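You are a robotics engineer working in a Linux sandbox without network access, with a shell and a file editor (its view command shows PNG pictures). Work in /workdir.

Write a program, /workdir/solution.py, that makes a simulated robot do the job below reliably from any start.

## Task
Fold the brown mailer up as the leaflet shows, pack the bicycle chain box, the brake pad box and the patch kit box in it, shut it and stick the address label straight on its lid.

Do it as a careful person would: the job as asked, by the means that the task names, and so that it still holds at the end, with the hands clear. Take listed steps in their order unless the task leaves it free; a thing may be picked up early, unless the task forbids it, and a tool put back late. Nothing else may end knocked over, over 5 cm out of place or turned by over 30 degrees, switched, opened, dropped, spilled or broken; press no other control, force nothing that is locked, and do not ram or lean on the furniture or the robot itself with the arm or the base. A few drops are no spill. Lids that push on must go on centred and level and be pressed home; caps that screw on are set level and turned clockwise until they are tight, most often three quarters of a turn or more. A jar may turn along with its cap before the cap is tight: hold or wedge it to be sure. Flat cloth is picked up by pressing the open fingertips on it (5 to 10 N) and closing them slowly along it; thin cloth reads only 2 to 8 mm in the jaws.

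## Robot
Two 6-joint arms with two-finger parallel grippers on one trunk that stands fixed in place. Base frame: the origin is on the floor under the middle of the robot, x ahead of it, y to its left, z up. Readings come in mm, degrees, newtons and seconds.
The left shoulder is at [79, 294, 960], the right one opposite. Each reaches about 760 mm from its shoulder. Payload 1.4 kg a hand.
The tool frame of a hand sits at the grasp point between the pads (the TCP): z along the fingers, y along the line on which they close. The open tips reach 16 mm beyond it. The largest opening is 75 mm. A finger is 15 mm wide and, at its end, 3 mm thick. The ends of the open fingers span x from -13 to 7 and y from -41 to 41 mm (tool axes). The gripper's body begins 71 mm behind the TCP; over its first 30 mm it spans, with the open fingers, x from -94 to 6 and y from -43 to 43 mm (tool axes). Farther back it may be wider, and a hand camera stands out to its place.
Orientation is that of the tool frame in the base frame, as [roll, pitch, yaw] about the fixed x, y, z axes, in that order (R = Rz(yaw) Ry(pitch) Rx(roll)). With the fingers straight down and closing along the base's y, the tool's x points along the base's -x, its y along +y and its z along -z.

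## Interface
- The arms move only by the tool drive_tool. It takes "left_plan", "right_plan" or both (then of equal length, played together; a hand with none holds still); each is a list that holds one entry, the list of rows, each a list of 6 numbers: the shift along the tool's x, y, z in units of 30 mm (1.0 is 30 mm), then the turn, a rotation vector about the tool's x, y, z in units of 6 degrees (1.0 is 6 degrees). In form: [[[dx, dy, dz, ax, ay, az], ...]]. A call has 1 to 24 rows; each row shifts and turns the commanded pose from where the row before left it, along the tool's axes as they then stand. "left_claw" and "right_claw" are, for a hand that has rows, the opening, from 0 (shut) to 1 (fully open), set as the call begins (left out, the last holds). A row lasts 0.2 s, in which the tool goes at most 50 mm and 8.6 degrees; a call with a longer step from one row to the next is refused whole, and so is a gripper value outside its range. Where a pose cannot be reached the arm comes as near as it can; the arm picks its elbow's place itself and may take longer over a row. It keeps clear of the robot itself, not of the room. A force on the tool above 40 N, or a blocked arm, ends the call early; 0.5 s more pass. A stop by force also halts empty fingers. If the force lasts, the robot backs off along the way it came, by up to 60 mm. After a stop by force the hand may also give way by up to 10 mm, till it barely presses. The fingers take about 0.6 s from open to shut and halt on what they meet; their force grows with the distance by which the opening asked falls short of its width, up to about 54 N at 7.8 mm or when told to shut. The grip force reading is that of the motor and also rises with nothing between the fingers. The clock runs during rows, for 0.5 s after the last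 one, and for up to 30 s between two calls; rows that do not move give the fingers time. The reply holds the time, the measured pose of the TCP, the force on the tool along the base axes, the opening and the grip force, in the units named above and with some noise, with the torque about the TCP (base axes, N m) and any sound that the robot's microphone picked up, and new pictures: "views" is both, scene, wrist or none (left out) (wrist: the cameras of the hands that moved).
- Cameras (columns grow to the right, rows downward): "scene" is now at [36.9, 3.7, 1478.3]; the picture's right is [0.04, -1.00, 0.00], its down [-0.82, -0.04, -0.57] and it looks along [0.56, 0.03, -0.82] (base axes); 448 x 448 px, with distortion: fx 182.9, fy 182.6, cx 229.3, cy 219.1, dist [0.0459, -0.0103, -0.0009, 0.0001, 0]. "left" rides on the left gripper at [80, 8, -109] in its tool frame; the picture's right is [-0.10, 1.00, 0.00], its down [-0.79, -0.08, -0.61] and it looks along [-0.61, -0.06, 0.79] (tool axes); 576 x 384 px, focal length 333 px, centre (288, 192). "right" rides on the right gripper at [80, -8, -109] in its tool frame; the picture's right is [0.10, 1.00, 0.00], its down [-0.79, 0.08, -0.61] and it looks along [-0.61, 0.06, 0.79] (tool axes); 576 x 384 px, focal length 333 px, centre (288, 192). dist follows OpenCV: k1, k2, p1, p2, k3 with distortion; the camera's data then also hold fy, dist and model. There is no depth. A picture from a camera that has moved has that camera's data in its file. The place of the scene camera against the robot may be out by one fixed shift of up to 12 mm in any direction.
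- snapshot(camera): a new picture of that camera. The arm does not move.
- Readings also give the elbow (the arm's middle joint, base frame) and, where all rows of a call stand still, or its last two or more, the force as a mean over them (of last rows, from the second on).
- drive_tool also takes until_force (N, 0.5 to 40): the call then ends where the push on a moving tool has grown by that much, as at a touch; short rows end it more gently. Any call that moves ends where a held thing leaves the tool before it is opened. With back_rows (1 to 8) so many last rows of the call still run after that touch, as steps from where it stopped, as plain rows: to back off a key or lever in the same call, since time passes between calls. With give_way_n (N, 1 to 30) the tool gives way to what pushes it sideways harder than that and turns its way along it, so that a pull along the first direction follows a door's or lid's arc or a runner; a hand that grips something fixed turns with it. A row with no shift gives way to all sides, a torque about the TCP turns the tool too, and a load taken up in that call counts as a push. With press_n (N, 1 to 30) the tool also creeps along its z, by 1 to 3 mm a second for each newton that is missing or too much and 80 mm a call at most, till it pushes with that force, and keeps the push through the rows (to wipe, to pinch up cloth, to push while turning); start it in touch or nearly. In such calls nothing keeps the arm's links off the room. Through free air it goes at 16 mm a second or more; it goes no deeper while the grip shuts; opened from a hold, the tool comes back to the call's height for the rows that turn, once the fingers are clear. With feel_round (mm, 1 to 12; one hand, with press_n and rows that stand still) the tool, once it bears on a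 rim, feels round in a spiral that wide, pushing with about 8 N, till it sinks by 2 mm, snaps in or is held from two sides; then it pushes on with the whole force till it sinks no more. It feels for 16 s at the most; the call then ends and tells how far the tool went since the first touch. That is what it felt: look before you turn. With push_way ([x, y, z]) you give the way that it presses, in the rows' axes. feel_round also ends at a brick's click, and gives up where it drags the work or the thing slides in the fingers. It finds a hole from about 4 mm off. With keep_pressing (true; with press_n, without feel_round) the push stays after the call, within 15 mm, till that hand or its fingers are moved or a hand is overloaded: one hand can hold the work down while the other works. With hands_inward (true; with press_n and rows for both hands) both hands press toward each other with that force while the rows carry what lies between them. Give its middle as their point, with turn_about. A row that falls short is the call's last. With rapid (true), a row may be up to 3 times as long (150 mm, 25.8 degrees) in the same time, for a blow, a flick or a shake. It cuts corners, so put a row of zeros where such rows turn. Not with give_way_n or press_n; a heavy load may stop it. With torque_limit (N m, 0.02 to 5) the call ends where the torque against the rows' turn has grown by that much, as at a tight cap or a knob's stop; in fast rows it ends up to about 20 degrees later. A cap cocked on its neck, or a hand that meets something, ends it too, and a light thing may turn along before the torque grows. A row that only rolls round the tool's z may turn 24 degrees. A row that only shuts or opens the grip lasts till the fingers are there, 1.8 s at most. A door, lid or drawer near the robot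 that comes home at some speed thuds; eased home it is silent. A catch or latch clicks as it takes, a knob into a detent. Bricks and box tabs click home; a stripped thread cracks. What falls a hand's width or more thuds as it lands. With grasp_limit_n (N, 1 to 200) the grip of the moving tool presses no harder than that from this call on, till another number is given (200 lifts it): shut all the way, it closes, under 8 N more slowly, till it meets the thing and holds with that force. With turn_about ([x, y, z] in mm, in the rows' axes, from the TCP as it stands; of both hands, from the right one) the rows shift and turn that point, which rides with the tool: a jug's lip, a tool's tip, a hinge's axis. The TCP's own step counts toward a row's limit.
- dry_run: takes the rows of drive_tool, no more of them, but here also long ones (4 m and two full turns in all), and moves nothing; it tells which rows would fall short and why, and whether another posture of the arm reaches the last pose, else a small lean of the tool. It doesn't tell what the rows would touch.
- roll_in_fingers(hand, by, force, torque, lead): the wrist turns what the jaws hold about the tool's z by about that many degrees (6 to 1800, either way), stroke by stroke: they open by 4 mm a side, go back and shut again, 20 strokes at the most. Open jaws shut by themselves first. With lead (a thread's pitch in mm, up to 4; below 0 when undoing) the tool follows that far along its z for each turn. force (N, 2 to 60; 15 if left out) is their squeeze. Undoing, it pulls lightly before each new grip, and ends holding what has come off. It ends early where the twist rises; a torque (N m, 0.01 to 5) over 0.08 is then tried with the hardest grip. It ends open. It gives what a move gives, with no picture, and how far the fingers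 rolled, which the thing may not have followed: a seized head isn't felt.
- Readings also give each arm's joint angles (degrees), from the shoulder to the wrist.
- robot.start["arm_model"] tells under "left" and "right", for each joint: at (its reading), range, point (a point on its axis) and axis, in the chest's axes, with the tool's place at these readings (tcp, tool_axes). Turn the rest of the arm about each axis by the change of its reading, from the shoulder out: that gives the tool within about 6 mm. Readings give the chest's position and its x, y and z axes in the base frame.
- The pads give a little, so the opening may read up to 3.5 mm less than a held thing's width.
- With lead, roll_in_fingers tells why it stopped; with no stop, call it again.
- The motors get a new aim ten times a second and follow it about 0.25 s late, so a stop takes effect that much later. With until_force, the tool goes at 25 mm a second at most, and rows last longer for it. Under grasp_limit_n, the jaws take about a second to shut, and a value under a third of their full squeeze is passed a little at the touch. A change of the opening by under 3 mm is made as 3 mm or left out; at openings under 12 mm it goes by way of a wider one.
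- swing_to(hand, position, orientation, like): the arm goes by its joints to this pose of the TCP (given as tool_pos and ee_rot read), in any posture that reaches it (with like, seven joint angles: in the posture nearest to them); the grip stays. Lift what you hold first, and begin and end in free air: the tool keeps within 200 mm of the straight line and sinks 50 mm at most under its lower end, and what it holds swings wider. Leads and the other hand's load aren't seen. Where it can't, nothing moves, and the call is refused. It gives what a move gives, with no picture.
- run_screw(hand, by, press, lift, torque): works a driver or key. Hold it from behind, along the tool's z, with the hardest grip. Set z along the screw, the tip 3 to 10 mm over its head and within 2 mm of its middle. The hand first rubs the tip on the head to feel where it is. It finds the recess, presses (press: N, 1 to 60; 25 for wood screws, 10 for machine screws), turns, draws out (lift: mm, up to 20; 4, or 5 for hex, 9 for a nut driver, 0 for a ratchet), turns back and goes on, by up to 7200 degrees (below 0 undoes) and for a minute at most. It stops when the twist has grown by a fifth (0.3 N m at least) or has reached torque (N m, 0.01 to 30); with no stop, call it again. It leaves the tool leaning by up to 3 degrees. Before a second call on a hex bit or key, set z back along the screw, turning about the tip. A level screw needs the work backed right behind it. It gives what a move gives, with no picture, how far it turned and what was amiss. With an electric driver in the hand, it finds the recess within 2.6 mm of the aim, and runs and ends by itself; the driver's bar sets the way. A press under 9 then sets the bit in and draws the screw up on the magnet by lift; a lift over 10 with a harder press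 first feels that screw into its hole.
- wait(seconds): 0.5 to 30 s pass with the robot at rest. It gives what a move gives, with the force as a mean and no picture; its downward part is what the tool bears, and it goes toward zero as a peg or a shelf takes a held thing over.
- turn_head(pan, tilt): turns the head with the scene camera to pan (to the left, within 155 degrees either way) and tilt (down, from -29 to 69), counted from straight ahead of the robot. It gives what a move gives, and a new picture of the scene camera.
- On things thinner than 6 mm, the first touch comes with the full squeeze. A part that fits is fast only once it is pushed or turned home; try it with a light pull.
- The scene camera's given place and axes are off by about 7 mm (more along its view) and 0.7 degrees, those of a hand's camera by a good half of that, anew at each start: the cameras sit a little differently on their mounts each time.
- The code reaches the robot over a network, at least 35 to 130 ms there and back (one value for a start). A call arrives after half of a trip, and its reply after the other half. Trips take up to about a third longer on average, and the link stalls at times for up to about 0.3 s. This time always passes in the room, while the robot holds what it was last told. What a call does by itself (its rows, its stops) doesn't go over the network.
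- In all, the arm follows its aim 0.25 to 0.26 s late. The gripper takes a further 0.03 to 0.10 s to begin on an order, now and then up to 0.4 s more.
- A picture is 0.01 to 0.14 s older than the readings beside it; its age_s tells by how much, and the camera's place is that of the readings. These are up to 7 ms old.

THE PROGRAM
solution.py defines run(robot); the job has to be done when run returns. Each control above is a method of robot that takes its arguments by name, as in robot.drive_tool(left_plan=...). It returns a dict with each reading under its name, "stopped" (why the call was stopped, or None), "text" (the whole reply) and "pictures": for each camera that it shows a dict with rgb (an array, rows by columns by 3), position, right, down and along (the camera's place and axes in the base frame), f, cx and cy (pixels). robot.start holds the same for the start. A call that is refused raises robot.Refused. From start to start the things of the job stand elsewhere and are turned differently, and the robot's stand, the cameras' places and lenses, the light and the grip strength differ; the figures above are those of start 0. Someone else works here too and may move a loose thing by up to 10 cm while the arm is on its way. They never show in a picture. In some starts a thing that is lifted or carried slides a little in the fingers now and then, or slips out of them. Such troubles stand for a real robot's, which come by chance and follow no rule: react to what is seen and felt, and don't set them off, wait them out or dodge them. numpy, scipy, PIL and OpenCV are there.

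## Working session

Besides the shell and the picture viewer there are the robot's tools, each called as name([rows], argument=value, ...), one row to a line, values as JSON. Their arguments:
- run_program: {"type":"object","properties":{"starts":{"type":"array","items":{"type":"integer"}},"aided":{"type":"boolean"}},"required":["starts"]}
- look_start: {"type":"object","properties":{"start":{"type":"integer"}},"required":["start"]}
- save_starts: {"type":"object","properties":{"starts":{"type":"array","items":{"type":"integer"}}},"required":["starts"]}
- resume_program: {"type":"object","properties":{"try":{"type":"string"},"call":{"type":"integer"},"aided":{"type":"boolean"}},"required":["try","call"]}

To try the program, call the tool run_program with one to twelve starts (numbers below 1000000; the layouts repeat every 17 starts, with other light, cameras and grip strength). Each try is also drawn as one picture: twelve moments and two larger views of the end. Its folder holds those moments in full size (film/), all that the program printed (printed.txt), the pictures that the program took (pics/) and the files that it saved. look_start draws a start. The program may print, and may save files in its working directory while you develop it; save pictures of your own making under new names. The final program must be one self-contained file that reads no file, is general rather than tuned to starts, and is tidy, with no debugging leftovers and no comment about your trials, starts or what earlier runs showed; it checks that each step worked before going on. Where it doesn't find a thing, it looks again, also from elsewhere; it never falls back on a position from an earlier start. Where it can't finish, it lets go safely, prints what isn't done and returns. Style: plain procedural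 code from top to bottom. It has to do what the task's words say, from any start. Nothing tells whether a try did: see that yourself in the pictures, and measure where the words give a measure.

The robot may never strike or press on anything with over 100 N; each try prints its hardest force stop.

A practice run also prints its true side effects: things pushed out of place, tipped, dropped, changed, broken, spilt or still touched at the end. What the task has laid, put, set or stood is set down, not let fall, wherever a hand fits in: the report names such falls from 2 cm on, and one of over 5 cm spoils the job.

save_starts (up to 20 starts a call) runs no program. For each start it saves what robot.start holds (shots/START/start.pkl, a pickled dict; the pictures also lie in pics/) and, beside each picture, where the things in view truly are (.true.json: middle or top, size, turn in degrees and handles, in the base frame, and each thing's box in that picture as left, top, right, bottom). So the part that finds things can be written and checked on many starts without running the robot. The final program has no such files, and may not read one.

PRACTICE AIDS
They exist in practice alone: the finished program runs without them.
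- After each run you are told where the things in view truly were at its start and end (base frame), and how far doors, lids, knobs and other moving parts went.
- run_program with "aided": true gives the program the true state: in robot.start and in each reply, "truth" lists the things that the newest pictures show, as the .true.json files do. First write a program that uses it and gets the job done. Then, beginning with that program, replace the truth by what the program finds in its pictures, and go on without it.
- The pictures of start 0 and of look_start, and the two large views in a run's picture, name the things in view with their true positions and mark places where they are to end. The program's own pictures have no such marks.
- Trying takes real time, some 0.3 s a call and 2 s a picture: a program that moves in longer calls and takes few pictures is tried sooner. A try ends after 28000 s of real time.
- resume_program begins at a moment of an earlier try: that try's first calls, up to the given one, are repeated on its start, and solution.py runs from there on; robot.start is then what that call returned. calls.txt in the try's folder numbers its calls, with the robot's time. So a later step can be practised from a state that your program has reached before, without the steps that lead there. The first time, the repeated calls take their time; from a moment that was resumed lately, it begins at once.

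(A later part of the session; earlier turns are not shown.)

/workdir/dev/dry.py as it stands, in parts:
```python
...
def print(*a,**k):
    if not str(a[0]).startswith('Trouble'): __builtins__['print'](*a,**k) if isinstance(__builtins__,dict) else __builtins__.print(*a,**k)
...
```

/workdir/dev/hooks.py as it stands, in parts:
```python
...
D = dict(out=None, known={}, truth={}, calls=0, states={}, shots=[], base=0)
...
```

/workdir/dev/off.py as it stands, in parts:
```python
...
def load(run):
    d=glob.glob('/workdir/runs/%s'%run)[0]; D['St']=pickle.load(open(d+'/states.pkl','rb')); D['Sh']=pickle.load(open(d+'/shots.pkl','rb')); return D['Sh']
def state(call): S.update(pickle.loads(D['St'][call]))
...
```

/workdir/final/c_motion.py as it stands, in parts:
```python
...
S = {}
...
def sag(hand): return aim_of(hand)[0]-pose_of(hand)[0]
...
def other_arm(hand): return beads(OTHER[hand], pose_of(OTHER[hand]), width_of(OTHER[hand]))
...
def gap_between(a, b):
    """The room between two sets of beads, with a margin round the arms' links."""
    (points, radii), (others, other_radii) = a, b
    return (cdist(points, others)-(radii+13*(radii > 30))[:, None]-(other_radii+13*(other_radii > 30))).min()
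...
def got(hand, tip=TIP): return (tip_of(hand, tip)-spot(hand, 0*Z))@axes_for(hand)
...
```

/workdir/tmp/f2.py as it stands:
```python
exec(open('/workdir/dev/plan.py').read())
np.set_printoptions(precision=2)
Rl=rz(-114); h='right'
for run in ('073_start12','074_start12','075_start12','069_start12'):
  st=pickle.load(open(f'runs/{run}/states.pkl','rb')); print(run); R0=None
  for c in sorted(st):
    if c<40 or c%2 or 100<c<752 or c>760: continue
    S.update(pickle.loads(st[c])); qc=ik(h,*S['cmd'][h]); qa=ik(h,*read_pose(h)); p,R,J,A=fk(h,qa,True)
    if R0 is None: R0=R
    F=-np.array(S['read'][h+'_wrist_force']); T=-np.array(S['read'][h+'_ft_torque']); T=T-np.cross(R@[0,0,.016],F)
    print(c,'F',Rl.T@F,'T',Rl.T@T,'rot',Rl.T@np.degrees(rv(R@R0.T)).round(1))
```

```bash
cd /workdir; cat final/e_walls.py; cat final/j_main.py; cat dev/hooks.py; cat dev/f2.py
```

```text
#: Holding the mailer down and moving it
TIP_EDGE = np.array([5, 0, 16.])
CREASES = {'front': np.array([0, -49.2, 1.5]), 'back': np.array([0, 49.2, 1.5]), 'side': np.array([88.4, 0, 1.5])}
def rising(wall, a):
    """The direction in which a wall points when it is folded up by a."""
    return {'front': -Y, 'back': Y, 'side': X}[wall]*cos(a)+Z*sin(a)
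def blank(): return bool(max(S['angles']['front'], S['angles']['back']) < 25)
def expect(angles): S['angles'] = {**S['angles'], **angles}
def press(hand, point, R, force, tip=TIP, height=45):
    """Holds the mailer down at a point with the shut fingertips."""
    travel(hand, put(hand, point+height*Z, R, tip), 0); sight(hand); pose = put(hand, point, R, tip)
    go(hand, moved(pose, 8*Z), pose, pushing(hand, pose, -force*Z, tip), step=8, rest=1); S['held'][hand] = pose
def release(hand, height=50):
    pose = S['held'].pop(hand); go(hand, pose, moved(pose, height*Z), step=12)
def hold_flap(hand, force): press(hand, np.array([114, 12, 3]), facing(hand, (-.533, .308, -.788), (-.5, -.866, 0)), force, height=25)
def hold_floor(hand): press(hand, np.array([23, -3, 3]), leaning(hand, 90, 35.5, 7), 22)
def slide(goal, force=8.):
    """Drags the mailer toward a place, at most 35 degrees round, with a fingertip of each hand."""
    start = S['place']; change = (goal-start)*1.12; change[2] = np.clip(wrap(goal[2]-start[2])*1.12, -35, 35); change[:2] *= min(1, 150/(norm(change[:2])+1))
    midway = rot_z(-start[2]-change[2]/2); across = midway@-Y; across *= min(105, 72/(abs(across[1])+1e-9)); ahead = 18*midway@X
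    if S['angles']['back'] > 20: across, ahead = 125*X, 0*X
    def touch(hand, share, R):
        place = start+change*share
        return with_tip(np.array([*place[:2], TABLE+CARD])+rot_z(place[2])@(ahead-SIDE[hand]*across), R)
    def room(turned):
        rooms = [7]
        for share in (0, .5, 1):
            poses = {hand: touch(hand, share, R) for hand, R in turned.items()}; arms = [beads(hand, moved(pose, 30*Z), 0) for hand, pose in poses.items()]
            rooms += [reach(hand, pose) for hand, pose in poses.items()]+[distance_to(blocks, *arm)/4 for arm in arms]+[gap_between(*arms)/3]
        return min(rooms)
    blocks = fixed_blocks()+box_blocks(); leans = [(near, out, yaw) for near in (0, 12, 24, 36) for out in (15, 25, 35) for yaw in (90, 60, 30)]
    turned = max(({hand: turn([-SIDE[hand]*out, -near, 0])@rot_z(-SIDE[hand]*yaw)@DOWN for hand in HANDS} for near, out, yaw in leans), key=room)
    for hand, R in turned.items(): travel(hand, moved(touch(hand, 0, R), 45*Z), 0)
    sight('left'); count = int((norm(change[:2])+2.2*abs(change[2]))/10)+2; paths = {}
    for hand, R in turned.items():
        def dragging(share, pull):
            onward = touch(hand, share+.5, R)[0]-touch(hand, share-.5, R)[0]
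            return pushing(hand, touch(hand, share, R), force*(.55*pull*unit(onward)*min(1, norm(onward)/10)-Z))
        poses = [moved(touch(hand, 0, R), z*Z) for z in (35, 25, 16, 8, 0)]+[dragging(0, 0)]*3+[dragging(share, 1) for share in np.linspace(0, 1, count)]
        poses += [dragging(1, 1), dragging(1, 0)]+[moved(touch(hand, 1, R), z*Z) for z in (0, 10, 25, 45)]
        rows = [reading_for(hand, pose) for pose in poses]; paths[hand] = [row for a, b in zip([S['command'][hand]]+rows, rows) for row in (between(a, b, .5), b)]
    drive(paths); S['place'] = start+change/1.12; park(*HANDS); look()
def misplaced(goal, distance=14, angle=4): return norm((S['place']-goal)[:2]) > distance or abs(wrap(S['place'][2]-goal[2])) > angle
def bring_to(goal, distance=14, angle=4):
    for _ in range(8):
        if not misplaced(goal, distance, angle): return
        slide(goal)
    require(not misplaced(goal, 2*distance, 2*angle), 'the mailer could not be moved to a place to work on it')
#: The front and back walls. Card springs back by two fifths, so each crease is bent far past square
def tip_up():
    """With the back wall held down, lifts the front edge by friction so that the floor stays tilted."""
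    hand = 'right'; force = 7.5; pivot = np.array([62, 49.2, 0])
    R = facing(hand, (0, sin(6.5), -cos(6.5)), X); tip = finger(hand, R, 50, -Y)
    def arc(a, r): return put(hand, pivot+r*rising('front', a), R, tip)
    def push(a, r, inward, up): return pushing(hand, arc(a, r), way(hand, -inward*(rising('front', a)+.2*X)+up*rising('front', a+90)), tip)
    def radius(): return norm((got(hand, tip)-pivot)[1:])
    travel(hand, moved(arc(0, 162), 35*Z), 50); sight(hand)
    go(hand, moved(arc(0, 162), 6*Z), push(0, 162, 0, -2), step=8, rest=1)
    go(hand, push(0, 155, 1, -2), push(0, 155, .6*force, -2), step=6, rest=1)
    go(hand, push(0, radius(), force, -2), step=6, rest=1)
    for a in range(6, 47, 8): go(hand, push(a, radius(), force, 1.5 if a > 8 else .7), step=5)
    LOG('@tipped', hand, tip); pause(2); r = radius()
    go(hand, *[push(46-22*share, r, force*(1-share), 1.5*(1-share)) for share in (.25, .5, .75, 1)], arc(24, r+22), step=6)
    look({'floor': 20}, (hand,))
def wall_hand(hand, along, slant): return facing(hand, -cos(slant)*along-sin(slant)*X, cos(slant)*X-sin(slant)*along)
def on_wall(hand, wall, a, out, up, slant):
    """The pose that pinches a wall folded by a, this far out to the side and up from its crease."""
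    sideways = np.interp(a, [120, 160], [0, -25]); edge = cos(sideways)*X+sin(sideways)*rising(wall, a+90); along = rising(wall, a)
    return put(hand, CREASES[wall]+85*X+(out-85)*edge+up*along, facing(hand, -cos(slant)*along-sin(slant)*edge, cos(slant)*edge-sin(slant)*along))
def bend_pinched(hand, wall, hold, first, most, force, places):
    """Bends a pinched wall to the angle most and eases it back, moving the mailer through the two places meanwhile."""
    def bent(a, down): return pushing(hand, on_wall(hand, wall, a, *hold), -down*Z)
    def angle():
        normal = pose_of(hand)[1][:, 1]@axes_for(hand)
        return atan(-normal@rising(wall, 0), normal[2]) % 180
    start = S['place']; path = []; a = most
    for share in np.linspace(0, 1, 11):
        S['place'] = start+(places[0]-start)*min(1, 1.6*share); path.append(bent(first+(most-first)*share, force*share**2))
    go(hand, *path, twist=5, rest=1)
    for _ in range(3):
        if abs(most-angle()) > 1.5: a += most-angle(); go(hand, bent(a, force), rest=1)
    LOG('@bent', hand, angle()); pause(3); path = []
    for share in np.linspace(0, 1, 8):
        S['place'] = places[0]+(places[1]-places[0])*max(0, 2*share-1); path.append(bent(a+(.585*most+2-a)*min(1, 1.3*share), 0))
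    go(hand, *path, rest=1); relax(hand); grip(hand, 30, 3); withdraw(hand, 60)
def raise_walls():
    """Tilts the floor up, takes the front wall and stands the mailer on its back wall, which bends both creases."""
    bring_to(S['stages']['flat'], 12, 3); hand = 'right'; bent = S['angles']['floor']+S['angles']['back']
    press('left', np.array([28, 96, 3]), facing('left', (-.761, -.204, -.616), X), 22, TIP_EDGE)
    if bent > 8: look({'floor': bent, 'back': 0}, (hand,))
    for _ in range(2):
        if S['angles']['floor'] < 12: tip_up()
    tilt = S['angles']['floor']; require(tilt >= 12, 'the front edge did not stay up')
    def carrying(a, wall=None):
        along = rising('front', np.interp(a, [20, 55, 90, 112], [45, 66, 92, 112]) if wall is None else wall)
        return put(hand, CREASES['back']+55*X+98.4*rising('front', a)+28*along, wall_hand(hand, along, 35))
    def taking(): return put(hand, CREASES['back']+55*X+126.4*rising('front', tilt), wall_hand(hand, rising('front', 48), 35))
    travel(hand, backed(taking(), 70), 40); sight(hand); go(hand, taking(), step=12); settle(hand, taking()); grip(hand, 0, 5)
    track(hand, *[carrying(a) for a in (22, 34, 46, 58, 70, 80, 90, 98, 105, 105)]); LOG('@stood', hand); pause(3)
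    ease(hand, *[carrying(a) for a in (95, 80, 66)], step=12); expect({'floor': 66})
    release('left', 20); go('left', put('left', (110, 96, 80), aim_of('left')[1], TIP_EDGE)); park('left')
    go(hand, *[carrying(a, 70) for a in (50, 35, 20, 10, 5)], step=12); S['place'] = S['stages']['stood']; expect({'floor': 0})
    go(hand, carrying(5, 70), carrying(0, 70), step=8, twist=3, rest=1)
    bend_pinched(hand, 'front', (55, 28, 35), 70, 85, 4, [S['place']]*2); expect({'front': 47, 'back': 50}); park(hand); look()
def fold_back():
    """Pinches the back wall by its left ear and bends it over."""
    bring_to(S['stages']['stood'], 35, 9); hand = 'left'; rest = S['angles']['back']; a = max(rest, 52); hold = (97, 42, 57)
    def taking(): return moved(on_wall(hand, 'back', a, *hold), way(hand, 80*(rising('back', rest)-rising('back', a)))*[1, 1, .3])
    travel(hand, backed(taking(), 50), 40); sight(hand); settle(hand, backed(taking(), 50)); track(hand, backed(taking(), 25), taking()); grip(hand, 0, 5)
    bend_pinched(hand, 'back', hold, a, 152, 7, [S['stages']['over'], S['stages']['work']-[-2, -4, 4]]); expect({'back': 84}); park(hand); look()
def fold_front():
    """Pushes the front wall over with a fingertip while the other hand holds a side flap."""
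    bring_to(S['stages']['work']); hold_flap('left', 28); hand = 'right'; R = wall_hand(hand, rising('front', 54), 25); first = min(S['angles']['front']-18, 70)
    def behind(a): return put(hand, CREASES['front']-45*X+46*rising('front', a)-4.5*rising('front', a+90), R)
    travel(hand, backed(behind(first), 50), 0); sight(hand); go(hand, behind(first), step=12)
    track(hand, *[behind(a) for a in np.linspace(first, 151, 9)[1:]]); arrive(hand, behind(151)); LOG('@front', hand); pause(3)
    ease(hand, *[behind(a) for a in np.linspace(151, 85, 6)[1:]], step=10); go(hand, behind(70), backed(behind(70), 50))
    expect({'front': 87, **{hand+' front ear': -13 for hand in HANDS}}); park(hand); release('left', 25); park('left'); look()
#: The ears. Each row of a table gives a fold angle and how the hand leans there
EAR_LEANS = {'back': [(20, 12, 43, 27), (60, -8, 44, 28), (100, -24, 47, 29), (135, -32, 48, 30)], 'front': [(0, -45, 42, 26), (70, -30, 48, 22), (145, -30, 50, 20)]}
def lean_from(table, hand, a):
    angles, *leans = zip(*table)
    return leaning(hand, *[np.interp(a, angles, column) for column in leans])
def fold_ear(hand, wall):
    """Pushes an ear round from behind. Its wall gives way to upright at first; at the end a low push spares the wall."""
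    def behind(a):
        upright = np.interp(a, [first+15, first+45, 90, 140], [rest, 91, 89, max(rest, 80)]); up = np.interp(a, [40, 115], [26, 13]) if wall == 'back' else 15
        inward = rising(wall, upright+90); outside = sin(a)*X-cos(a)*inward; R = lean_from(EAR_LEANS[wall], hand, a)
        return put(hand, CREASES[wall]+85*X+up*rising(wall, upright)+36*(cos(a)*X+sin(a)*inward)+1.5*outside, R, nose(hand, R, -outside))
    first = max(S['angles'][hand+' '+wall+' ear']-29, -38); rest = S['angles'][wall]
    travel(hand, backed(behind(first), 55), 0); sight(hand); go(hand, behind(first), step=12)
    go(hand, *[behind(a) for a in np.linspace(first+15, 128, 10)], step=5); track(hand, behind(142), limit=6); arrive(hand, behind(142), 2, 3, limit=6); LOG('@ear', hand); pause(2)
    ease(hand, *[behind(a) for a in (120, 97, 75)], step=10); go(hand, behind(60), backed(behind(60), 55)); expect({hand+' '+wall+' ear': 79})
def open_ears(hand): return [wall for wall in ('back', 'front') if S['angles'][hand+' '+wall+' ear'] < 58]
def fold_ears(hand):
    bring_to(S['stages']['work']); hold_flap(OTHER[hand], 18)
    for wall in open_ears(hand): fold_ear(hand, wall)
    park(hand); release(OTHER[hand], 25); park(OTHER[hand]); look()
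#: The job
def choose_stages():
    """Chooses the places at which the mailer is worked on, within both arms' reach and clear of what stands round it."""
    blocks = fixed_blocks()[1:]; place = S['place']
    def lying(place): return min(18, distance_to(blocks, [*place[:2], TABLE]+EDGE_POINT@rot_z(place[2]).T))
    def working(place):
        S['place'] = place; poses = [(hand, pose) for hand in HANDS for pose in (forking(hand, 215, 14, 47, 40), put(hand, (105, 25, 24), leaning(hand, -8, 44, 28)))]
        return min(16, *[distance_to(blocks, *beads(hand, pose, 40)) for hand, pose in poses])
    flat = max(np.array([(372, y, -92.5) for y in (42, 50, 58)]), key=lying); work = max(np.array([(410, y, -91.) for y in (76, 86, 66, 96, 56, 46, 36)]), key=working)
    S['stages'] = {'flat': flat, 'stood': np.array([385, 50, -67.]), 'over': np.array([412, 70, -68.]), 'work': work}; S['place'] = place; LOG('stages', flat, work)
    S['open mailer'] = [block(work, (186, 108, 58)), block(work, (250, 10, 200), offset=52)]
def next_step():
    """The first thing that is still to do, as its description, a function and its arguments; None when all is done."""
    angles = S['angles']; unlocked = [hand for hand in HANDS[::-1] if not locked(hand)]
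    for name in in_the_way() if unlocked else []: return 'moving the '+name+' aside', clear_away, name
    if len(unlocked) == 2 and all(len(open_ears(hand)) == 2 for hand in HANDS):
        if blank(): return 'raising the front and back walls', raise_walls
        if angles['back'] < 68: return 'folding the back wall', fold_back
        if angles['front'] < 70: return 'folding the front wall', fold_front
    for hand in unlocked:
        if open_ears(hand): return 'folding the '+hand+' ears', fold_ears, hand
    for hand in unlocked: return 'folding the '+hand+' side wall', fold_side, hand
    for hand in HANDS:
        if hand not in S['seated']: return 'seating the '+hand+' side wall', seat_side, hand
    for name in BOXES:
        if name not in S['packed']: return 'packing the '+name, pack, name
    if angles['lid'] < 80:
        for hand in HANDS[::-1]:
            if angles[hand+' wing'] < 80: return 'folding the '+hand+' wing', fold_wing, hand
        if angles['tuck'] < 35: return 'bending the tuck flap', bend_tuck
        return 'shutting the lid', shut_lid
    if not S['labelled']: return 'sticking the label on', stick_label
def let_go():
    """Frees both hands from whatever they touch and moves them out of the way."""
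    for hand in HANDS:
        if norm(pose_of(hand)[0]-PARK[hand][0]) > 30 and tip_of(hand)[2] < TABLE+200:
            open_hand(hand, min(75, width_of(hand)+14)); away = backed(aim_of(hand), 50)
            if reach(hand, away) > 0: go(hand, away, step=12)
    S['held'].clear(); park(*HANDS)
def prepare(robot):
    begin(robot); park(*HANDS); S['read'] = robot.turn_head(pan=0, tilt=58)
    find_mailer(); calibrate(); find_things([*BOXES, 'label']); look_at('right', 'label'); park('right'); choose_stages()
def work(last=None):
    tries = {}
    while step := next_step():
        what, action, *arguments = step; tries[what] = tries.get(what, 0)+1; LOG('STEP', what)
        if last and what.startswith(last): return
        require(tries[what] <= D.get('tries', 5), what+' did not succeed')
        try: action(*arguments)
        except (RuntimeError, S['robot'].Refused) as trouble:
            print('Trouble while '+what+':', trouble); LOG('TROUBLE', trouble); let_go(); look()
def run(robot):
    prepare(robot); work()
import pickle, traceback, time, sys
np.set_printoptions(precision=1, suppress=True, linewidth=250)
D = dict(out=None, known={}, truth={}, calls=0, states={}, shots=[], base=0)
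KEY = {'front': 'fw', 'back': 'bw', 'lid': 'l', 'tuck': 'tf'}
for _h in HANDS: KEY.update({_h+' '+n: _h[0]+k for n, k in (('front ear', 'fe'), ('back ear', 'be'), ('wing', 'lw'), ('outer', 'ow'), ('top', 'wt'), ('inner', 'iw'))})
def fmt(v):
    if isinstance(v, (float, np.floating)): return '%.2f' % v if abs(v) < 1 else '%.1f' % v
    if isinstance(v, list): return '['+' '.join(map(fmt, v))+']'
    return ' '.join(str(v).split())
def true_place(name='brown mailer'):
    t = D['truth'].get(name); return None if t is None else np.array([*t['centre'][:2], t['yaw']])
def true_angles(): return ' '.join('%s%s%d' % (k, '=' if k in D['fresh'] else '~', round(D['known'][k])) for k in KEY.values() if abs(D['known'].get(k, 0)) > 3)
def LOG(tag, *a):
    extra = ''
    if tag == 'route' and a[2] > 5 or tag in ('mount', 'things'): return
    if tag == 'errors': a = (a[0], a[1][:6], a[2][:6])
    if tag == 'route': a = (a[0], [int(i) for i in a[1]], a[2])
    if tag in ('look', 'sight', 'found') and D['known']:
        off = {k: S['angles'][n]-D['known'][k] for n, k in KEY.items() if k in D['fresh']}; e = S['place']-true_place(); e[2] = wrap(e[2])
        extra = 'at %s err %s %s' % (S['place'].round(), e, ' '.join('%s%+d' % (k, v) for k, v in off.items() if abs(v) > 4))+(' | '+true_angles() if tag == 'look' else '')
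        if S['angles']['floor'] > 1: extra += ' tilt %.0f' % S['angles']['floor']
    elif tag == 'look' : extra = 'at %s ' % S['place'].round()+' '.join('%s=%d' % (k, S['angles'][n]) for n, k in KEY.items() if abs(S['angles'][n]) > 3)
    if tag == 'look at' and D['known'] and a[1] is not None:
        t = true_place('address label' if a[0] == 'label' else a[0])
        if t is not None: e = a[1]-t; e[2] = wrap(e[2], 180); extra = 'err %s' % e
    if tag.startswith('@'):
        hand = a[0]; a = (hand[0], got(hand, *[x for x in a[1:2] if isinstance(x, np.ndarray)]).round(), (-np.array(S['read'][hand+'_wrist_force'])@axes_for(hand)).round(), 'w%.0f' % width_of(hand))+tuple(x for x in a[1:] if not isinstance(x, np.ndarray))
        if D['known'] and not tag.startswith('@@'):
            old = dict(D['known']); S['robot'].snapshot(camera=hand); t = D['truth']['brown mailer']
            extra = ' '.join('%s=%d' % (k, round(v)) for k, v in D['known'].items() if abs(v-old.get(k, 0)) > 1.5)+' B%s t%d' % ((true_place()-S['place']+D.get('gauge', 0)).round().astype(int), t['tilt'])
    if tag == 'look' and D['known']: D['gauge'] = S['place']-true_place()
    print(D['base']+D['calls'], tag, *map(fmt, a), extra, file=D['out'], flush=True)
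    if D.get('strict'):
        if tag == 'TROUBLE' or tag == 'STEP' and a[0] == D.get('step') and a[0][:4] not in ('movi', 'pack'): raise KeyError('strict')
        if tag == 'STEP': D['step'] = a[0]
class Recorder:
    def __init__(s, robot): s.r = robot; s.start = robot.start; s.Refused = robot.Refused
    def __getattr__(s, n):
        def g(**k):
            D['states'][D['base']+D['calls']] = keep = pickle.dumps({k: v for k, v in S.items() if k != 'robot'})
            r = getattr(s.r, n)(**k); D['calls'] += 1; T = r.get('truth')
            if n == 'snapshot':
                if T:
                    now = {''.join(w[0] for w in t['name'].split()[2:]): t['now'] for t in T if 'now' in t and t['name'].startswith('brown')}
                    D['fresh'] = set(now) | D.get('fresh', set()); D['known'].update(now); D['truth'].update({t['name']: t for t in T})
                pic = dict(r['pictures'][k['camera']]); pic['rgb'] = cv2.imencode('.webp', pic['rgb'], [cv2.IMWRITE_WEBP_QUALITY, 101])[1]
                D['shots'].append(dict(call=D['base']+D['calls'], camera=k['camera'], pic=pic, known=dict(D['known']), truth=T, by=[f.name for f in traceback.extract_stack()[-5:-1]]))
            else:
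                if not {'travel', 'park'} & {f.name for f in traceback.extract_stack()}: D['fresh'] = set()
                for l in r['text'].split('\n'):
                    if any(w in l for w in ('short', 'click', 'thud', 'topped', 'sound')): print(D['base']+D['calls'], '!!', l[-90:], file=D['out'], flush=True)
            return r
        return g
def again(robot, run, call):
    S.update(pickle.loads(pickle.load(open('/workdir/runs/%s/states.pkl' % run, 'rb'))[call])); S['robot'] = robot; D['base'] = call
    if 'time' in robot.start: S['read'] = robot.start
job = globals().get('run')
def run(robot):
    D['out'] = open('out.txt', 'w'); t0 = time.time(); c0 = time.process_time()
    try: globals().get('main', job)(Recorder(robot))
    except Exception: print('CRASH', [(f.name, f.lineno) for f in traceback.extract_tb(sys.exc_info()[2])[-5:]], repr(sys.exc_info()[1])[:200], file=D['out'])
    finally:
        D['states'][D['base']+D['calls']] = pickle.dumps({k: v for k, v in S.items() if k != 'robot'})
        print('END calls', D['calls'], 'sim', S['read']['time'], 'real %d cpu %d' % (time.time()-t0, time.process_time()-c0), file=D['out'], flush=True)
        pickle.dump(D['states'], open('states.pkl', 'wb')); pickle.dump(D['shots'], open('shots.pkl', 'wb'))
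def main(robot):
    D['strict']=1; D['tries']=3; prepare(robot); work('sticking')
```

```bash
cd /workdir; sed -n 120,165p dev/steps.py; cat outs.sh; W=200 sh outs.sh 084_start15 'found|errors|route' | tail -42
```

```text
    shove(h, [at_(48, 72, 58), at_(48, 83, 58)], tol=2, tries=2, limit=8); st(h, 'raised', tip())
    track(h, [at_(43, 84, 54, 62)], claw={h: 62}, rest=1, limit=8); st(h, 'over', tip())
def roll(h, stages):
    for t1, psi, s in stages:
        pR, w = roll_pose(h, t1, psi, s); r = track(h, [pR], claw={h: w}, rest=1, limit=9)
        if r['stopped']: track(h, [pR], claw={h: w}, rest=1, limit=9)
        st(h, 'roll %d' % psi, finger(h, pR[1], S['read'][h+'_width'], U_))
ROLL = ((89, 78, 36), (89, 95, 35), (89, 112, 35), (89, 126, 36), (89, 138, 39), (89, 149, 42), (90, 158, 42))
def lock(h):
    p, R = roll_pose(h, 90, 178, 41)[0]
    for _ in range(3):
        go({h: [(p, R)]}, claw={h: 0}, rest=6, grasp_limit_n=200); w = S['read'][h+'_width']; st(h, 'squeeze %.1f' % w)
        if w > 9.6: grip({h: w+3}, 3); continue
        for dz in (4, 8, 10): go({h: [(p-dz*Z_, R)]}, claw={h: 0}, rest=3, grasp_limit_n=8)
        break
    mark('squeezed'); relax(h); grip({h: 22}, 3, grasp_limit_n=200); st(h, 'open'); p, R = aim(h); go({h: [(p-60*R[:, 2], R)]}); st(h, 'free')
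def sound(r):
    for l in r['text'].split('\n'):
        if 'sound' in l.lower() or 'click' in l or 'hear' in l: P('SOUND', l[:100])
WORK = np.array([418., 88, -90])
def square_up(goal=WORK):
    d = S['box']-goal
    if np.hypot(*d[:2]) > 12 or abs(d[2]) > 4:
        slide(goal, {'left': (-125, 0), 'right': (125, 0)}, lean=(90, 15, 0)); park('left'); park('right'); look('scene')
def hold_ears(h, th, f=18.):
    R = leaning(h, 90, 15, 1); u = 85+27*C(th); at_ = lambda u, z, f: pushing(h, put(h, (u, 0, z), R), [0, 0, -f])
    pt, R0, tip = S['held', h]; lift(h, 65); go({h: [put(h, (u+10, -5, 90), R)]}); go({h: [at_(u, 70, 0)]}, claw={h: 66}, rest=1); settle({h: at_(u, 66, 0)})
    go({h: [at_(u, 55, 0), at_(u-2, 54, f)]}, step=7, rest=1); st(h, 'on')
    for w, z, du in ((58, 53, 5), (51, 51, 8), (46, 50, 10)): go({h: [at_(u-du, z, f)]}, claw={h: w}, rest=1)
    st(h, 'drawn %.1f' % S['read'][h+'_width']); S['held', h] = ((u, 0, 50), R, TIP())
def seat(hs, f=20.):
    at_ = lambda h, z, f: pushing(h, put(h, (84, 0, z), leaning(h, 90, 0, 10), TIP()), [0, 0, -f])
    for h in hs: swing(h, *at_(h, 95, 0))
    go({h: [at_(h, 68, 0)] for h in hs}, claw={h: 0 for h in hs}, rest=1); settle({h: at_(h, 66, 0) for h in hs})
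    go({h: [at_(h, 60, 0), at_(h, 58, f/2), at_(h, 58, f)] for h in hs}, step=6, rest=3)
    for h in hs: st(h, 'seat')
    go({h: [at_(h, 60, 0), at_(h, 100, 0)] for h in hs}, step=10)
ITEMS = {'chain': ('left', 95, 45, 20), 'brake': ('left', 70, 42, 18), 'patch': ('right', 75, 38, 20)}
def item(name):
    photo('scene'); t = [t for t in S['truth'] if name in t['name'] and 'box' in t['name']][0]; P(name, t['centre'], t['yaw'], t['tilt']); return np.array([*t['centre'][:2], t['yaw']])
def travel(h, *poses, **kw):
    """straight lines where the arm can follow them, else by the joints"""
    for b in poses:
        a = aim(h)
        if min(margin(h, *between(a, b, t)) for t in np.linspace(.1, .9, 9)) > 1: go({h: [b]}, step=45, turn=8, **kw)
        else: swing(h, *b)
# sh outs.sh RUNPREFIX [grep -v pattern]
for d in /workdir/runs/$1*; do echo "== $(basename $d)"; grep -Ev "${2:-^$}" $d/out.txt | tail -${N:-200} | sed -E 's/\. / /g; s/\.\]/]/g; s/ +/ /g; s/\[ /[/g' | cut -c1-${W:-190}; done
323 @in r [146 5 4] [-2 0 -1] w40 riw=12 rwt=12 row=12 B[2 2 0] t0
327 @creased r [145 1 8] [-4 3 -12] w18 rwt=85 row=0 B[2 2 0] t0
337 look 0.95 at [418 44 -91] err [2.7 3.2 1.1] lwt+6 | fw=82 bw=77 lfe=79 lbe=81 rfe=79 rbe=82 rwt~85 riw~12
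339 sight right 0.77 106 at [417 44 -91] err [2.5 2.9 1.2] lwt+6
354 @up r [74 -3 70] [-1 0 1] w62 rfe=90 row=90 rbe=90 B[0 0 0] t0
358 @rolled r [70 5 50] [-3 2 -2] w41 riw=32 rwt=73 rbe=96 B[0 0 0] t0
369 @drawn l [89 2 50] [-2 2 -18] w46 lfe=75 riw=25 rwt=77 rbe=90 B[0 4 1] t0
374 @rolled r [75 6 24] [-0 0 -3] w24 riw=58 rwt=99 B[0 4 1] t0
376 @squeezed r [83 7 24] [0 1 -3] w8 riw=111 rwt=70 B[1 4 1] t0
382 @locked r [81 7 24] [-0 -0 -1] w22 riw=108 rwt=71 B[1 4 1] t0
392 look 0.94 at [421 48 -91] err [4.9 3 0.3] rfe-6 rbe-5 rwt-13 riw-4 | fw=89 bw=91 lfe=75 lbe=82 rfe=89 rbe=89 row=90 rwt=75 riw=104
392 STEP folding the left side wall 
394 sight right 0.66 39 at [419 48 -91] err [2.6 2.5 0.2] rfe-6 rbe-5 rwt-14 riw-4
398 sight left 0.88 67 at [419 48 -91] err [4.1 4.4 -0.1] lwt+8 liw-8 rfe-6 rbe-5 rwt-15
401 @@catch l [210 -24 -0] [-6 2 -7] w51 -0.43 62.8 
402 @@catch l [201 -24 7] [-4 1 1] w51 6.8 54.7 
403 @@catch l [199 -24 15] [-7 2 1] w51 16.4 54.7 
404 @@catch l [197 -24 23] [-7 1 0] w51 24.4 55.0 
405 @@catch l [195 -24 27] [-8 1 -1] w51 29.1 54.6 
406 @@catch l [192 -24 29] [-6 1 -2] w51 32.9 53.9 
407 @@catch l [191 -24 31] [-8 1 -2] w51 35.1 53.6 
408 @@catch l [190 -24 32] [-7 2 -2] w51 36.3 53.6 
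409 @@catch l [190 -24 32] [-7 2 -2] w51 36.3 53.6 
410 @@catch l [190 -24 32] [-8 2 -2] w51 36.3 53.6 
411 @@catch l [190 -24 32] [-6 1 -2] w51 36.5 53.6 
412 @@catch l [189 -24 34] [-8 1 -2] w51 38.7 53.7 
414 @caught l [188 -24 35] [-7 1 -4] w51 liw=23 lwt=18 B[1 -1 0] t0
418 sight left 0.85 69 at [419 49 -91] err [3.1 5.1 -0.3] rfe-6 rbe-5 rwt-16
424 @under l [193 8 4] [0 -1 -0] w40 B[2 -2 1] t0
427 @in l [145 5 6] [-0 0 -1] w41 liw=16 lwt=13 low=10 B[2 -2 1] t0
431 @creased l [143 2 7] [-3 3 -12] w18 liw=11 lwt=88 low=0 B[2 -2 1] t0
441 look 0.92 at [419 48 -91] err [3.4 3.8 0.4] rfe-7 rbe-5 rwt-17 | fw=89 bw=87 lfe~75 lbe=82 lwt~88 liw~11 rfe=89 rbe=89 row=90 rwt=77 riw=102
443 sight left 0.92 111 at [420 48 -91] err [3.7 4 0.1] lwt+5 liw-4 rfe-7 rbe-5 rwt-17
458 @up l [74 2 73] [-1 1 0] w62 lfe=90 low=90 lbe=90 fw=84 B[0 0 0] t0
462 @rolled l [70 6 48] [-1 0 -1] w40 liw=17 lwt=88 B[0 0 0] t0
469 !! heard: click
473 @drawn r [86 -6 57] [-1 2 -22] w47 riw=98 rwt=81 B[0 -1 0] t0
478 @rolled l [77 5 24] [0 1 -5] w24 liw=59 lwt=99 B[0 -1 0] t0
479 !! at 40 N (the readings are from after the stop); the commanded pose is now the measured one
479 TROUBLE the arm was stopped: stopped in row 4 (right hand): the force on the tool passed its limit at 40 N (the readings are from after the stop); the commanded pose is now the measured one 
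CRASH [('run', 1174), ('main', 1114), ('work', 1110), ('LOG', 1148)] KeyError('strict')
END calls 479 sim 825.4 real 1641 cpu 62
```

```bash
cd /workdir; ls runs | tail -30 | tr '\n' ' '; ls runs/084_start15; sed -n '374,384p;476,480p' runs/084_start15/calls.txt | cut -c1-400; cat dev/off.py
```

```text
066_start12 067_start12 068_start12 069_start12 070_start12 071_start12 072_start12 073_start12 074_start12 075_start12 076_start12 077_start12 078_start12 079_start1 079_start15 079_start6 080_start0 080_start1 080_start12 080_start6 082_start0 082_start1 082_start12 083_start1 083_start15 083_start6 083_start9 084_start0 084_start15 084_start7 calls.txt
film
film.png
out.txt
pics
printed.txt
shots.pkl
solution.py
states.pkl
374 671.7 s snapshot
375 673.9 s drive_tool
376 674.0 s snapshot
377 675.6 s drive_tool
378 677.0 s drive_tool
379 678.4 s drive_tool
380 679.6 s drive_tool
381 681.1 s drive_tool
382 681.2 s snapshot
383 682.6 s drive_tool
384 685.9 s drive_tool
476 822.8 s drive_tool
477 823.8 s drive_tool
478 824.0 s snapshot
479 825.4 s drive_tool
import glob,sys
for f in sorted(glob.glob('/workdir/final/[a-z]_*.py'))+['/workdir/dev/hooks.py']: exec(compile(open(f).read(),f,'exec'))
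D['out']=sys.stdout
def load(run):
    d=glob.glob('/workdir/runs/%s'%run)[0]; D['St']=pickle.load(open(d+'/states.pkl','rb')); D['Sh']=pickle.load(open(d+'/shots.pkl','rb')); return D['Sh']
def state(call): S.update(pickle.loads(D['St'][call]))
def shot(s,keep=False):
    st=pickle.loads(D['St'][s['call']-1])
    if not keep: S.update(st)
    old=S['read']; S['read']=st['read']; r=dict(s['pic'],rgb=cv2.imdecode(s['pic']['rgb'],1),camera=s['camera'],arms={h:(read_pose(h),width_of(h)) for h in HANDS}); S['read']=old; return r
def draw(view,place=None,ang=None,mask=True):
    im=view['rgb'][...,::-1].copy()
    if mask: im[view['free']==0]=im[view['free']==0]//4*3+np.uint8([50,0,0])
    if place is not None:
        _,_,px,n,ends=visible_edges(view,panel_poses(place,ang))
        for p,e in zip(px,ends): cv2.circle(im,tuple(np.rint(p*16).astype(int)),14,(0,255,0) if e else (0,0,255),-1,cv2.LINE_AA,4)
    return im[::-1,::-1] if 'dist' not in view else cv2.resize(im[110:302,80:368],None,fx=2,fy=2)
def sheet(ims,cols=3,scale=.7):
    ims=list(ims); ims+=[0*ims[0]]*(-len(ims)%cols); cv2.imwrite('/workdir/tmp/a.png',cv2.resize(np.vstack([np.hstack(ims[i:i+cols]) for i in range(0,len(ims),cols)]),None,fx=scale,fy=scale,interpolation=cv2.INTER_AREA))
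```

```bash
cd /workdir; W=200 sh outs.sh 061 | tail -42; W=200 sh outs.sh 084_start0 'found|errors|route|@@|sight' | tail -22;  W=200 sh outs.sh 084_start7 'found|errors|route|@@|sight' | tail -24
```

```text
== 061_start12
lim 25 0 w 8.8 f 26.2 [84.8 5.5 24.2] [-0.5 2.6 -6.5] bw=88 fw=88 lbe=90 lfe=90 liw=110 low=90 lwt=70 riw=98 row=90 rwt=81 B[410 85 751] -91 t0
lim 14 0 w 9.1 f 13.3 [85.3 5.8 24.1] [-1.8 4.7 -6.7] bw=88 fw=88 lbe=90 lfe=90 liw=110 low=90 lwt=70 riw=98 row=90 rwt=81 B[410 85 751] -91 t0
lim 14 -4 w 9.1 f 13.5 [84.8 5.6 24 ] [-2.2 6.3 -11 ] bw=88 fw=88 lbe=90 lfe=90 liw=110 low=90 lwt=70 riw=98 row=90 rwt=81 B[410 85 751] -91 t0
lim 8 -4 w 9.4 f 8.3 [84.5 6.3 22.6] [-2.2 5 -8.9] bw=88 fw=88 lbe=90 lfe=90 liw=101 low=90 lwt=79 riw=98 row=90 rwt=81 B[410 85 751] -91 t0
SOUND heard: click
lim 8 -8 w 9.4 f 7.4 [84.4 7.3 20.5] [-1.7 5.3 -8.7] bw=89 fw=89 lbe=90 lfe=90 liw=100 low=90 lwt=80 riw=98 row=90 rwt=81 B[410 85 751] -91 t0
lim 5 -8 w 9.4 f 8.6 [84.4 7.3 20.4] [-1.5 4.8 -10.1] bw=89 fw=89 lbe=90 lfe=90 liw=100 low=90 lwt=80 riw=98 row=90 rwt=81 B[410 85 751] -91 t0
open [84.4 7.4 20.6] [0.9 0.6 -0.3] bw=89 fw=89 lbe=89 lfe=89 liw=99 low=90 lwt=80 riw=98 row=90 rwt=81 B[410 85 751] -91 t0
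free [82.9 -30.1 65.7] [-0.7 -0.7 1.2] bw=89 fw=89 lbe=89 lfe=89 liw=99 low=90 lwt=80 riw=98 row=90 rwt=81 B[410 85 751] -91 t0
MARK free 441
321 @creased r [144 1 8] [-4 3 -11] w18 rwt=82 row=0 B[0 0 0] t0
331 look 0.92 at [407 75 -90] err [-1.2 4.6 -0.2] lfe-7 llw+124 lwt+7 | fw=81 bw=76 lfe=77 lbe=80 rfe=78 rbe=81 rwt~82 riw~16
348 @up r [73 -2 69] [-2 1 0] w62 rfe=90 row=90 rbe=90 B[0 -1 0] t0
352 @rolled r [70 5 48] [-2 2 -2] w40 rfe=95 rwt=72 riw=36 rbe=99 B[0 -1 0] t0
363 @drawn l [95 -1 48] [-1 -2 -17] w46 lfe=73 rfe=90 lbe=77 rwt=76 riw=30 rbe=90 B[0 3 0] t0
368 @rolled r [75 5 22] [1 -0 -3] w25 rwt=99 riw=59 B[0 3 0] t0
370 @squeezed r [81 7 24] [2 -1 -2] w8 lbe=79 rwt=68 riw=112 B[2 4 0] t0
376 @locked r [81 7 24] [-0 1 0] w22 riw=109 B[2 4 0] t0
386 look 0.93 at [410 80 -89] err [-0.3 4.9 0.5] rfe-6 rbe+14 rwt+8 riw-19 | fw=92 bw=88 lfe=73 lbe=80 rfe=90 rbe=89 row=90 rwt=70 riw=108
386 STEP folding the left side wall 
403 @caught l [188 -25 35] [-7 2 -2] w50 liw=24 lwt=18 bw=84 B[0 -2 0] t0
413 @under l [192 5 5] [-0 -1 -1] w39 B[1 -2 0] t0
417 @in l [146 5 5] [-1 1 1] w40 liw=16 lwt=12 low=10 B[1 -2 0] t0
421 @creased l [145 2 7] [-3 3 -12] w18 lwt=80 low=0 B[1 -2 0] t0
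431 look 0.94 at [409 81 -89] err [-0.8 5.7 0.5] rfe-6 rbe+14 rwt+8 riw-17 | fw=89 bw=83 lfe=74 lbe=80 lwt~80 liw~17 rfe=89 rbe=89 row=90 rwt=70 riw=106
448 @up l [74 0 71] [-1 -1 -1] w62 lfe=89 low=89 fw=84 lbe=89 B[0 0 0] t0
452 @rolled l [70 4 47] [-0 1 -2] w40 liw=19 lwt=87 B[0 0 0] t0
457 @rolled l [78 6 22] [1 -1 -3] w24 liw=69 lwt=91 riw=78 row=84 B[0 0 0] t0
458 !! at 40 N (the readings are from after the stop); the commanded pose is now the measured one
458 TROUBLE the arm was stopped: stopped in row 3 (right hand): the force on the tool passed its limit at 40 N (the readings are from after the stop); the commanded pose is now the measured one 
CRASH [('run', 1174), ('main', 1114), ('work', 1110), ('LOG', 1148)] KeyError('strict')
END calls 458 sim 808.2 real 1561 cpu 63
361 @creased r [144 3 8] [-4 4 -12] w18 row=0 rwt=87 riw=12 B[1 2 0] t0
371 look 0.91 at [416 89 -94] err [6.9 -1.1 0.3] | fw=82 bw=75 lfe=77 lbe=81 rfe=80 rbe=85 rwt~87 riw~12
388 @up r [74 -3 69] [-1 -2 1] w62 rfe=91 row=90 rbe=92 B[0 0 0] t0
392 @rolled r [70 3 49] [-4 2 -1] w41 rfe=94 rwt=73 rbe=100 riw=34 B[0 0 0] t0
403 @drawn l [92 -1 48] [-2 1 -18] w45 rfe=90 lbe=78 lfe=66 rwt=76 rbe=90 riw=25 B[2 4 1] t0
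408 @rolled r [75 6 25] [1 -1 -4] w23 rwt=99 riw=59 B[2 4 1] t0
410 @squeezed r [82 8 26] [0 0 -5] w8 rwt=69 riw=111 B[2 5 1] t0
416 @locked r [82 9 26] [-1 0 0] w22 rwt=73 riw=106 B[2 4 1] t0
426 look 0.92 at [421 93 -93] err [9.7 -1.1 -0.2] rfe-6 rbe+14 rwt-9 riw-7 | fw=91 bw=91 lfe=66 lbe=80 rfe=89 rbe=89 row=90 rwt=76 riw=103
426 STEP folding the left side wall 
443 @caught l [185 -21 35] [-6 0 -1] w50 liw=29 lwt=18 bw=83 B[3 -2 0] t0
453 @under l [190 4 3] [-0 -2 -0] w40 B[3 -3 0] t0
457 @in l [147 6 5] [-2 -0 -0] w40 liw=19 lwt=11 low=9 B[3 -3 0] t0
461 @creased l [143 2 6] [-4 4 -13] w17 liw=13 fw=87 lwt=95 low=0 B[4 -3 0] t0
471 look 0.93 at [419 93 -93] err [6.7 -1 -0 ] fw+15 rfe-6 rbe+14 rwt-4 | fw=87 bw=83 lfe~67 lbe=80 lwt~95 liw~13 rfe=89 rbe=89 row=90 rwt=78 riw=101
487 @up l [74 -1 70] [-2 0 -0] w62 fw=81 low=90 lbe=90 lfe=90 B[0 -1 0] t0
491 @rolled l [70 5 48] [1 1 0] w40 liw=25 lwt=81 B[0 -1 0] t0
496 @rolled l [77 3 18] [0 -1 -2] w24 liw=73 lwt=88 B[0 -1 0] t0
498 @squeezed l [86 4 18] [-0 2 -4] w9 liw=112 lwt=68 B[0 -1 0] t0
504 @locked l [84 5 19] [1 -0 -1] w22 liw=99 B[0 -1 0] t0
514 look 0.87 at [420 92 -93] err [8.5 -2.1 -0.2] lfe+13 lbe+10 rfe-7 rbe+13 rwt-9 riw-5 | fw=83 bw=83 lfe=80 lbe=81 low=51 lwt=52 liw=64 rfe=89 rbe=89 row=90 rwt=78 riw=101
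514 STEP folding the left side wall 
CRASH [('run', 1174), ('main', 1114), ('work', 1105), ('LOG', 1148)] KeyError('strict')
END calls 514 sim 923.8 real 1779 cpu 69
```

```bash
cd /workdir; cat > tmp/t1.py <<'E'
exec(open('/workdir/dev/off.py').read())
for run,calls in (('084_start0',range(452,459)),('084_start15',range(473,480)),('084_start7',range(491,499)),('084_start0',range(364,376))):
    load(run); print(run)
    for c in calls:
        if c not in D['St']: continue
        state(c); r=S['read']
        print(c,'L',got('left').round(),np.round(r['left_wrist_force']),round(r['left_width'],1),round(r['left_gripper_force']),'R',got('right').round(),np.round(r['right_wrist_force']),round(r['right_width'],1),round(r['right_gripper_force']),'gap',round(gap_between(other_arm('left'),other_arm('right'))), 'sag',sag('left').round(),sag('right').round())
E
python3 tmp/t1.py; ls runs/084_start0/film; cat runs/084_start0/printed.txt | tail -5
```

```text
084_start0
452 L [70.  4. 47.] [-1.  0.  2.] 40.2 1 R [ 25. -12.   0.] [-2. -1. 23.] 0.0 40 gap 19 sag [-4. -2. -4.] [-74. -86. -82.]
453 L [70.  4. 45.] [-1.  1.  3.] 37.3 0 R [ 25. -12.   0.] [-0. -1. 25.] 0.0 40 gap 14 sag [-5.  1. -8.] [-74. -86. -82.]
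454 L [71.  6. 38.] [-1. -0.  3.] 34.3 1 R [ 25. -12.   0.] [-1. -1. 24.] 0.0 40 gap 10 sag [ -9.   3. -13.] [-74. -86. -82.]
455 L [74.  7. 27.] [0. 1. 2.] 30.5 0 R [ 25. -12.   0.] [-2. -2. 24.] 0.0 40 gap 5 sag [-13.   5. -14.] [-74. -86. -82.]
456 L [78.  6. 22.] [ 1. -1.  3.] 23.5 1 R [ 25. -12.   0.] [-2. -2. 24.] 0.0 40 gap 9 sag [-16.   4. -15.] [-74. -86. -82.]
457 L [78.  6. 22.] [ 1. -1.  3.] 23.5 1 R [ 25. -12.   0.] [-2. -2. 24.] 0.0 40 gap 9 sag [-16.   4. -15.] [-74. -86. -82.]
458 L [83.  7. 23.] [-1. -1. -1.] 8.4 54 R [14. -3. 12.] [-0. -0.  2.] 0.0 0 gap 13 sag [0. 0. 0.] [0. 0. 0.]
084_start15
473 L [68.  5. 49.] [-0.  1.  1.] 40.3 0 R [86. -6. 57.] [-2. -1. 22.] 47.0 6 gap 53 sag [-8. -0. -7.] [-32. -22. -61.]
474 L [69.  4. 44.] [-1.  0.  3.] 37.4 0 R [86. -6. 57.] [-2. -2. 22.] 47.0 6 gap 27 sag [ -9.   3. -10.] [-32. -22. -61.]
475 L [70.  6. 36.] [-1.  1.  4.] 34.4 0 R [86. -6. 57.] [-2. -2. 23.] 47.0 6 gap 17 sag [-11.   6. -13.] [-32. -22. -61.]
476 L [74.  5. 28.] [ 1. -1.  3.] 30.5 1 R [86. -6. 57.] [-2. -2. 23.] 47.0 6 gap 20 sag [-14.   8. -15.] [-32. -22. -61.]
477 L [77.  5. 24.] [-1.  0.  5.] 23.8 1 R [86. -6. 57.] [-2. -2. 23.] 46.8 5 gap 24 sag [-16.   8. -18.] [-32. -22. -61.]
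478 L [77.  5. 24.] [-1.  0.  5.] 23.8 1 R [86. -6. 57.] [-2. -2. 23.] 46.8 5 gap 24 sag [-16.   8. -18.] [-32. -22. -61.]
479 L [84.  6. 25.] [-0. -0.  0.] 8.4 56 R [86. -6. 60.] [ 0.  1. -0.] 45.8 0 gap 31 sag [0. 0. 0.] [0. 0. 0.]
084_start7
491 L [70.  5. 48.] [-1. -0. -0.] 40.3 1 R [27. -6. -1.] [-2. -1. 25.] 0.0 44 gap 20 sag [-10.  -4.  -6.] [-82. -87. -86.]
492 L [70.  5. 45.] [0. 2. 3.] 36.5 1 R [27. -6. -1.] [-2. -2. 25.] 0.0 44 gap 17 sag [-11.  -2. -10.] [-82. -87. -86.]
493 L [72.  5. 36.] [-0.  2.  4.] 33.6 1 R [27. -6. -1.] [-1. -1. 25.] 0.0 44 gap 11 sag [-14.   0. -13.] [-82. -87. -86.]
494 L [74.  5. 25.] [-0.  0.  3.] 30.0 1 R [27. -6. -1.] [-2. -1. 25.] 0.0 43 gap 10 sag [-16.   2. -14.] [-82. -87. -86.]
495 L [77.  3. 18.] [ 1. -0.  2.] 23.8 3 R [27. -6. -1.] [-3. -2. 24.] 0.0 44 gap 12 sag [-16.   2. -11.] [-82. -87. -86.]
496 L [77.  3. 18.] [ 1. -0.  2.] 23.8 3 R [27. -6. -1.] [-3. -2. 24.] 0.0 44 gap 12 sag [-16.   2. -11.] [-82. -87. -86.]
497 L [86.  4. 18.] [-2.  0.  4.] 8.6 26 R [27. -6. -1.] [-1. -1. 24.] 0.0 44 gap 21 sag [-1. -2. -2.] [-82. -87. -86.]
498 L [86.  4. 18.] [-2.  0.  4.] 8.6 26 R [27. -6. -1.] [-1. -1. 24.] 0.0 44 gap 21 sag [-1. -2. -2.] [-82. -87. -86.]
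084_start0
364 L [95. -1. 48.] [ 3.  1. 17.] 45.9 0 R [68.  6. 44.] [-0. -2.  2.] 36.7 0 gap 29 sag [-38.   5. -37.] [-4. -2. -9.]
365 L [95. -1. 48.] [ 2.  1. 16.] 45.9 0 R [69.  7. 37.] [ 0. -2.  4.] 33.8 1 gap 18 sag [-38.   5. -37.] [ -7.  -7. -13.]
366 L [95. -1. 48.] [ 3.  2. 16.] 45.9 0 R [70.  5. 29.] [-0. -0.  4.] 30.8 1 gap 19 sag [-38.   5. -37.] [-10. -12. -17.]
367 L [95. -1. 48.] [ 2.  1. 16.] 45.9 0 R [75.  5. 22.] [0. 1. 3.] 25.1 1 gap 23 sag [-38.   5. -37.] [-12. -14. -19.]
368 L [95. -1. 48.] [ 2.  1. 16.] 45.9 0 R [75.  5. 22.] [0. 1. 3.] 25.1 1 gap 23 sag [-38.   5. -37.] [-12. -14. -19.]
369 L [96. -1. 48.] [ 2.  1. 16.] 45.9 0 R [81.  7. 24.] [1. 2. 2.] 8.4 54 gap 26 sag [-38.   4. -37.] [-4. -4. -7.]
370 L [96. -1. 48.] [ 2.  1. 16.] 45.9 0 R [81.  7. 24.] [1. 2. 2.] 8.4 54 gap 26 sag [-38.   4. -37.] [-4. -4. -7.]
371 L [96. -1. 48.] [ 2.  2. 17.] 45.9 0 R [80.  7. 23.] [-1. -1.  6.] 9.2 9 gap 27 sag [-38.   4. -37.] [ -4.  -4. -11.]
372 L [96. -1. 48.] [ 1.  2. 17.] 45.9 0 R [81.  7. 23.] [-1. -1.  7.] 9.2 9 gap 27 sag [-38.   4. -37.] [ -4.  -3. -15.]
373 L [96. -1. 48.] [ 3.  1. 16.] 45.9 0 R [81.  7. 23.] [-3. -2.  7.] 9.2 9 gap 27 sag [-38.   4. -37.] [ -4.  -3. -17.]
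374 L [96. -1. 48.] [ 1.  1. 18.] 45.9 0 R [80.  6. 24.] [-2. -3. -1.] 9.2 10 gap 26 sag [-38.   4. -37.] [ 1. -1. -1.]
375 L [96. -1. 48.] [ 2.  1. 16.] 45.6 0 R [81.  7. 24.] [-1. -0. -0.] 22.1 0 gap 26 sag [-38.   4. -37.] [-0. -0. -1.]
00_0s.png
01_31s.png
02_72s.png
03_92s.png
04_136s.png
05_192s.png
06_267s.png
07_370s.png
08_516s.png
09_607s.png
10_712s.png
11_808s.png
Trouble while folding the left side wall: the arm was stopped: stopped in row 3 (right hand): the force on the tool passed its limit at 40 N (the readings are from after the stop); the commanded pose is now the measured one
```

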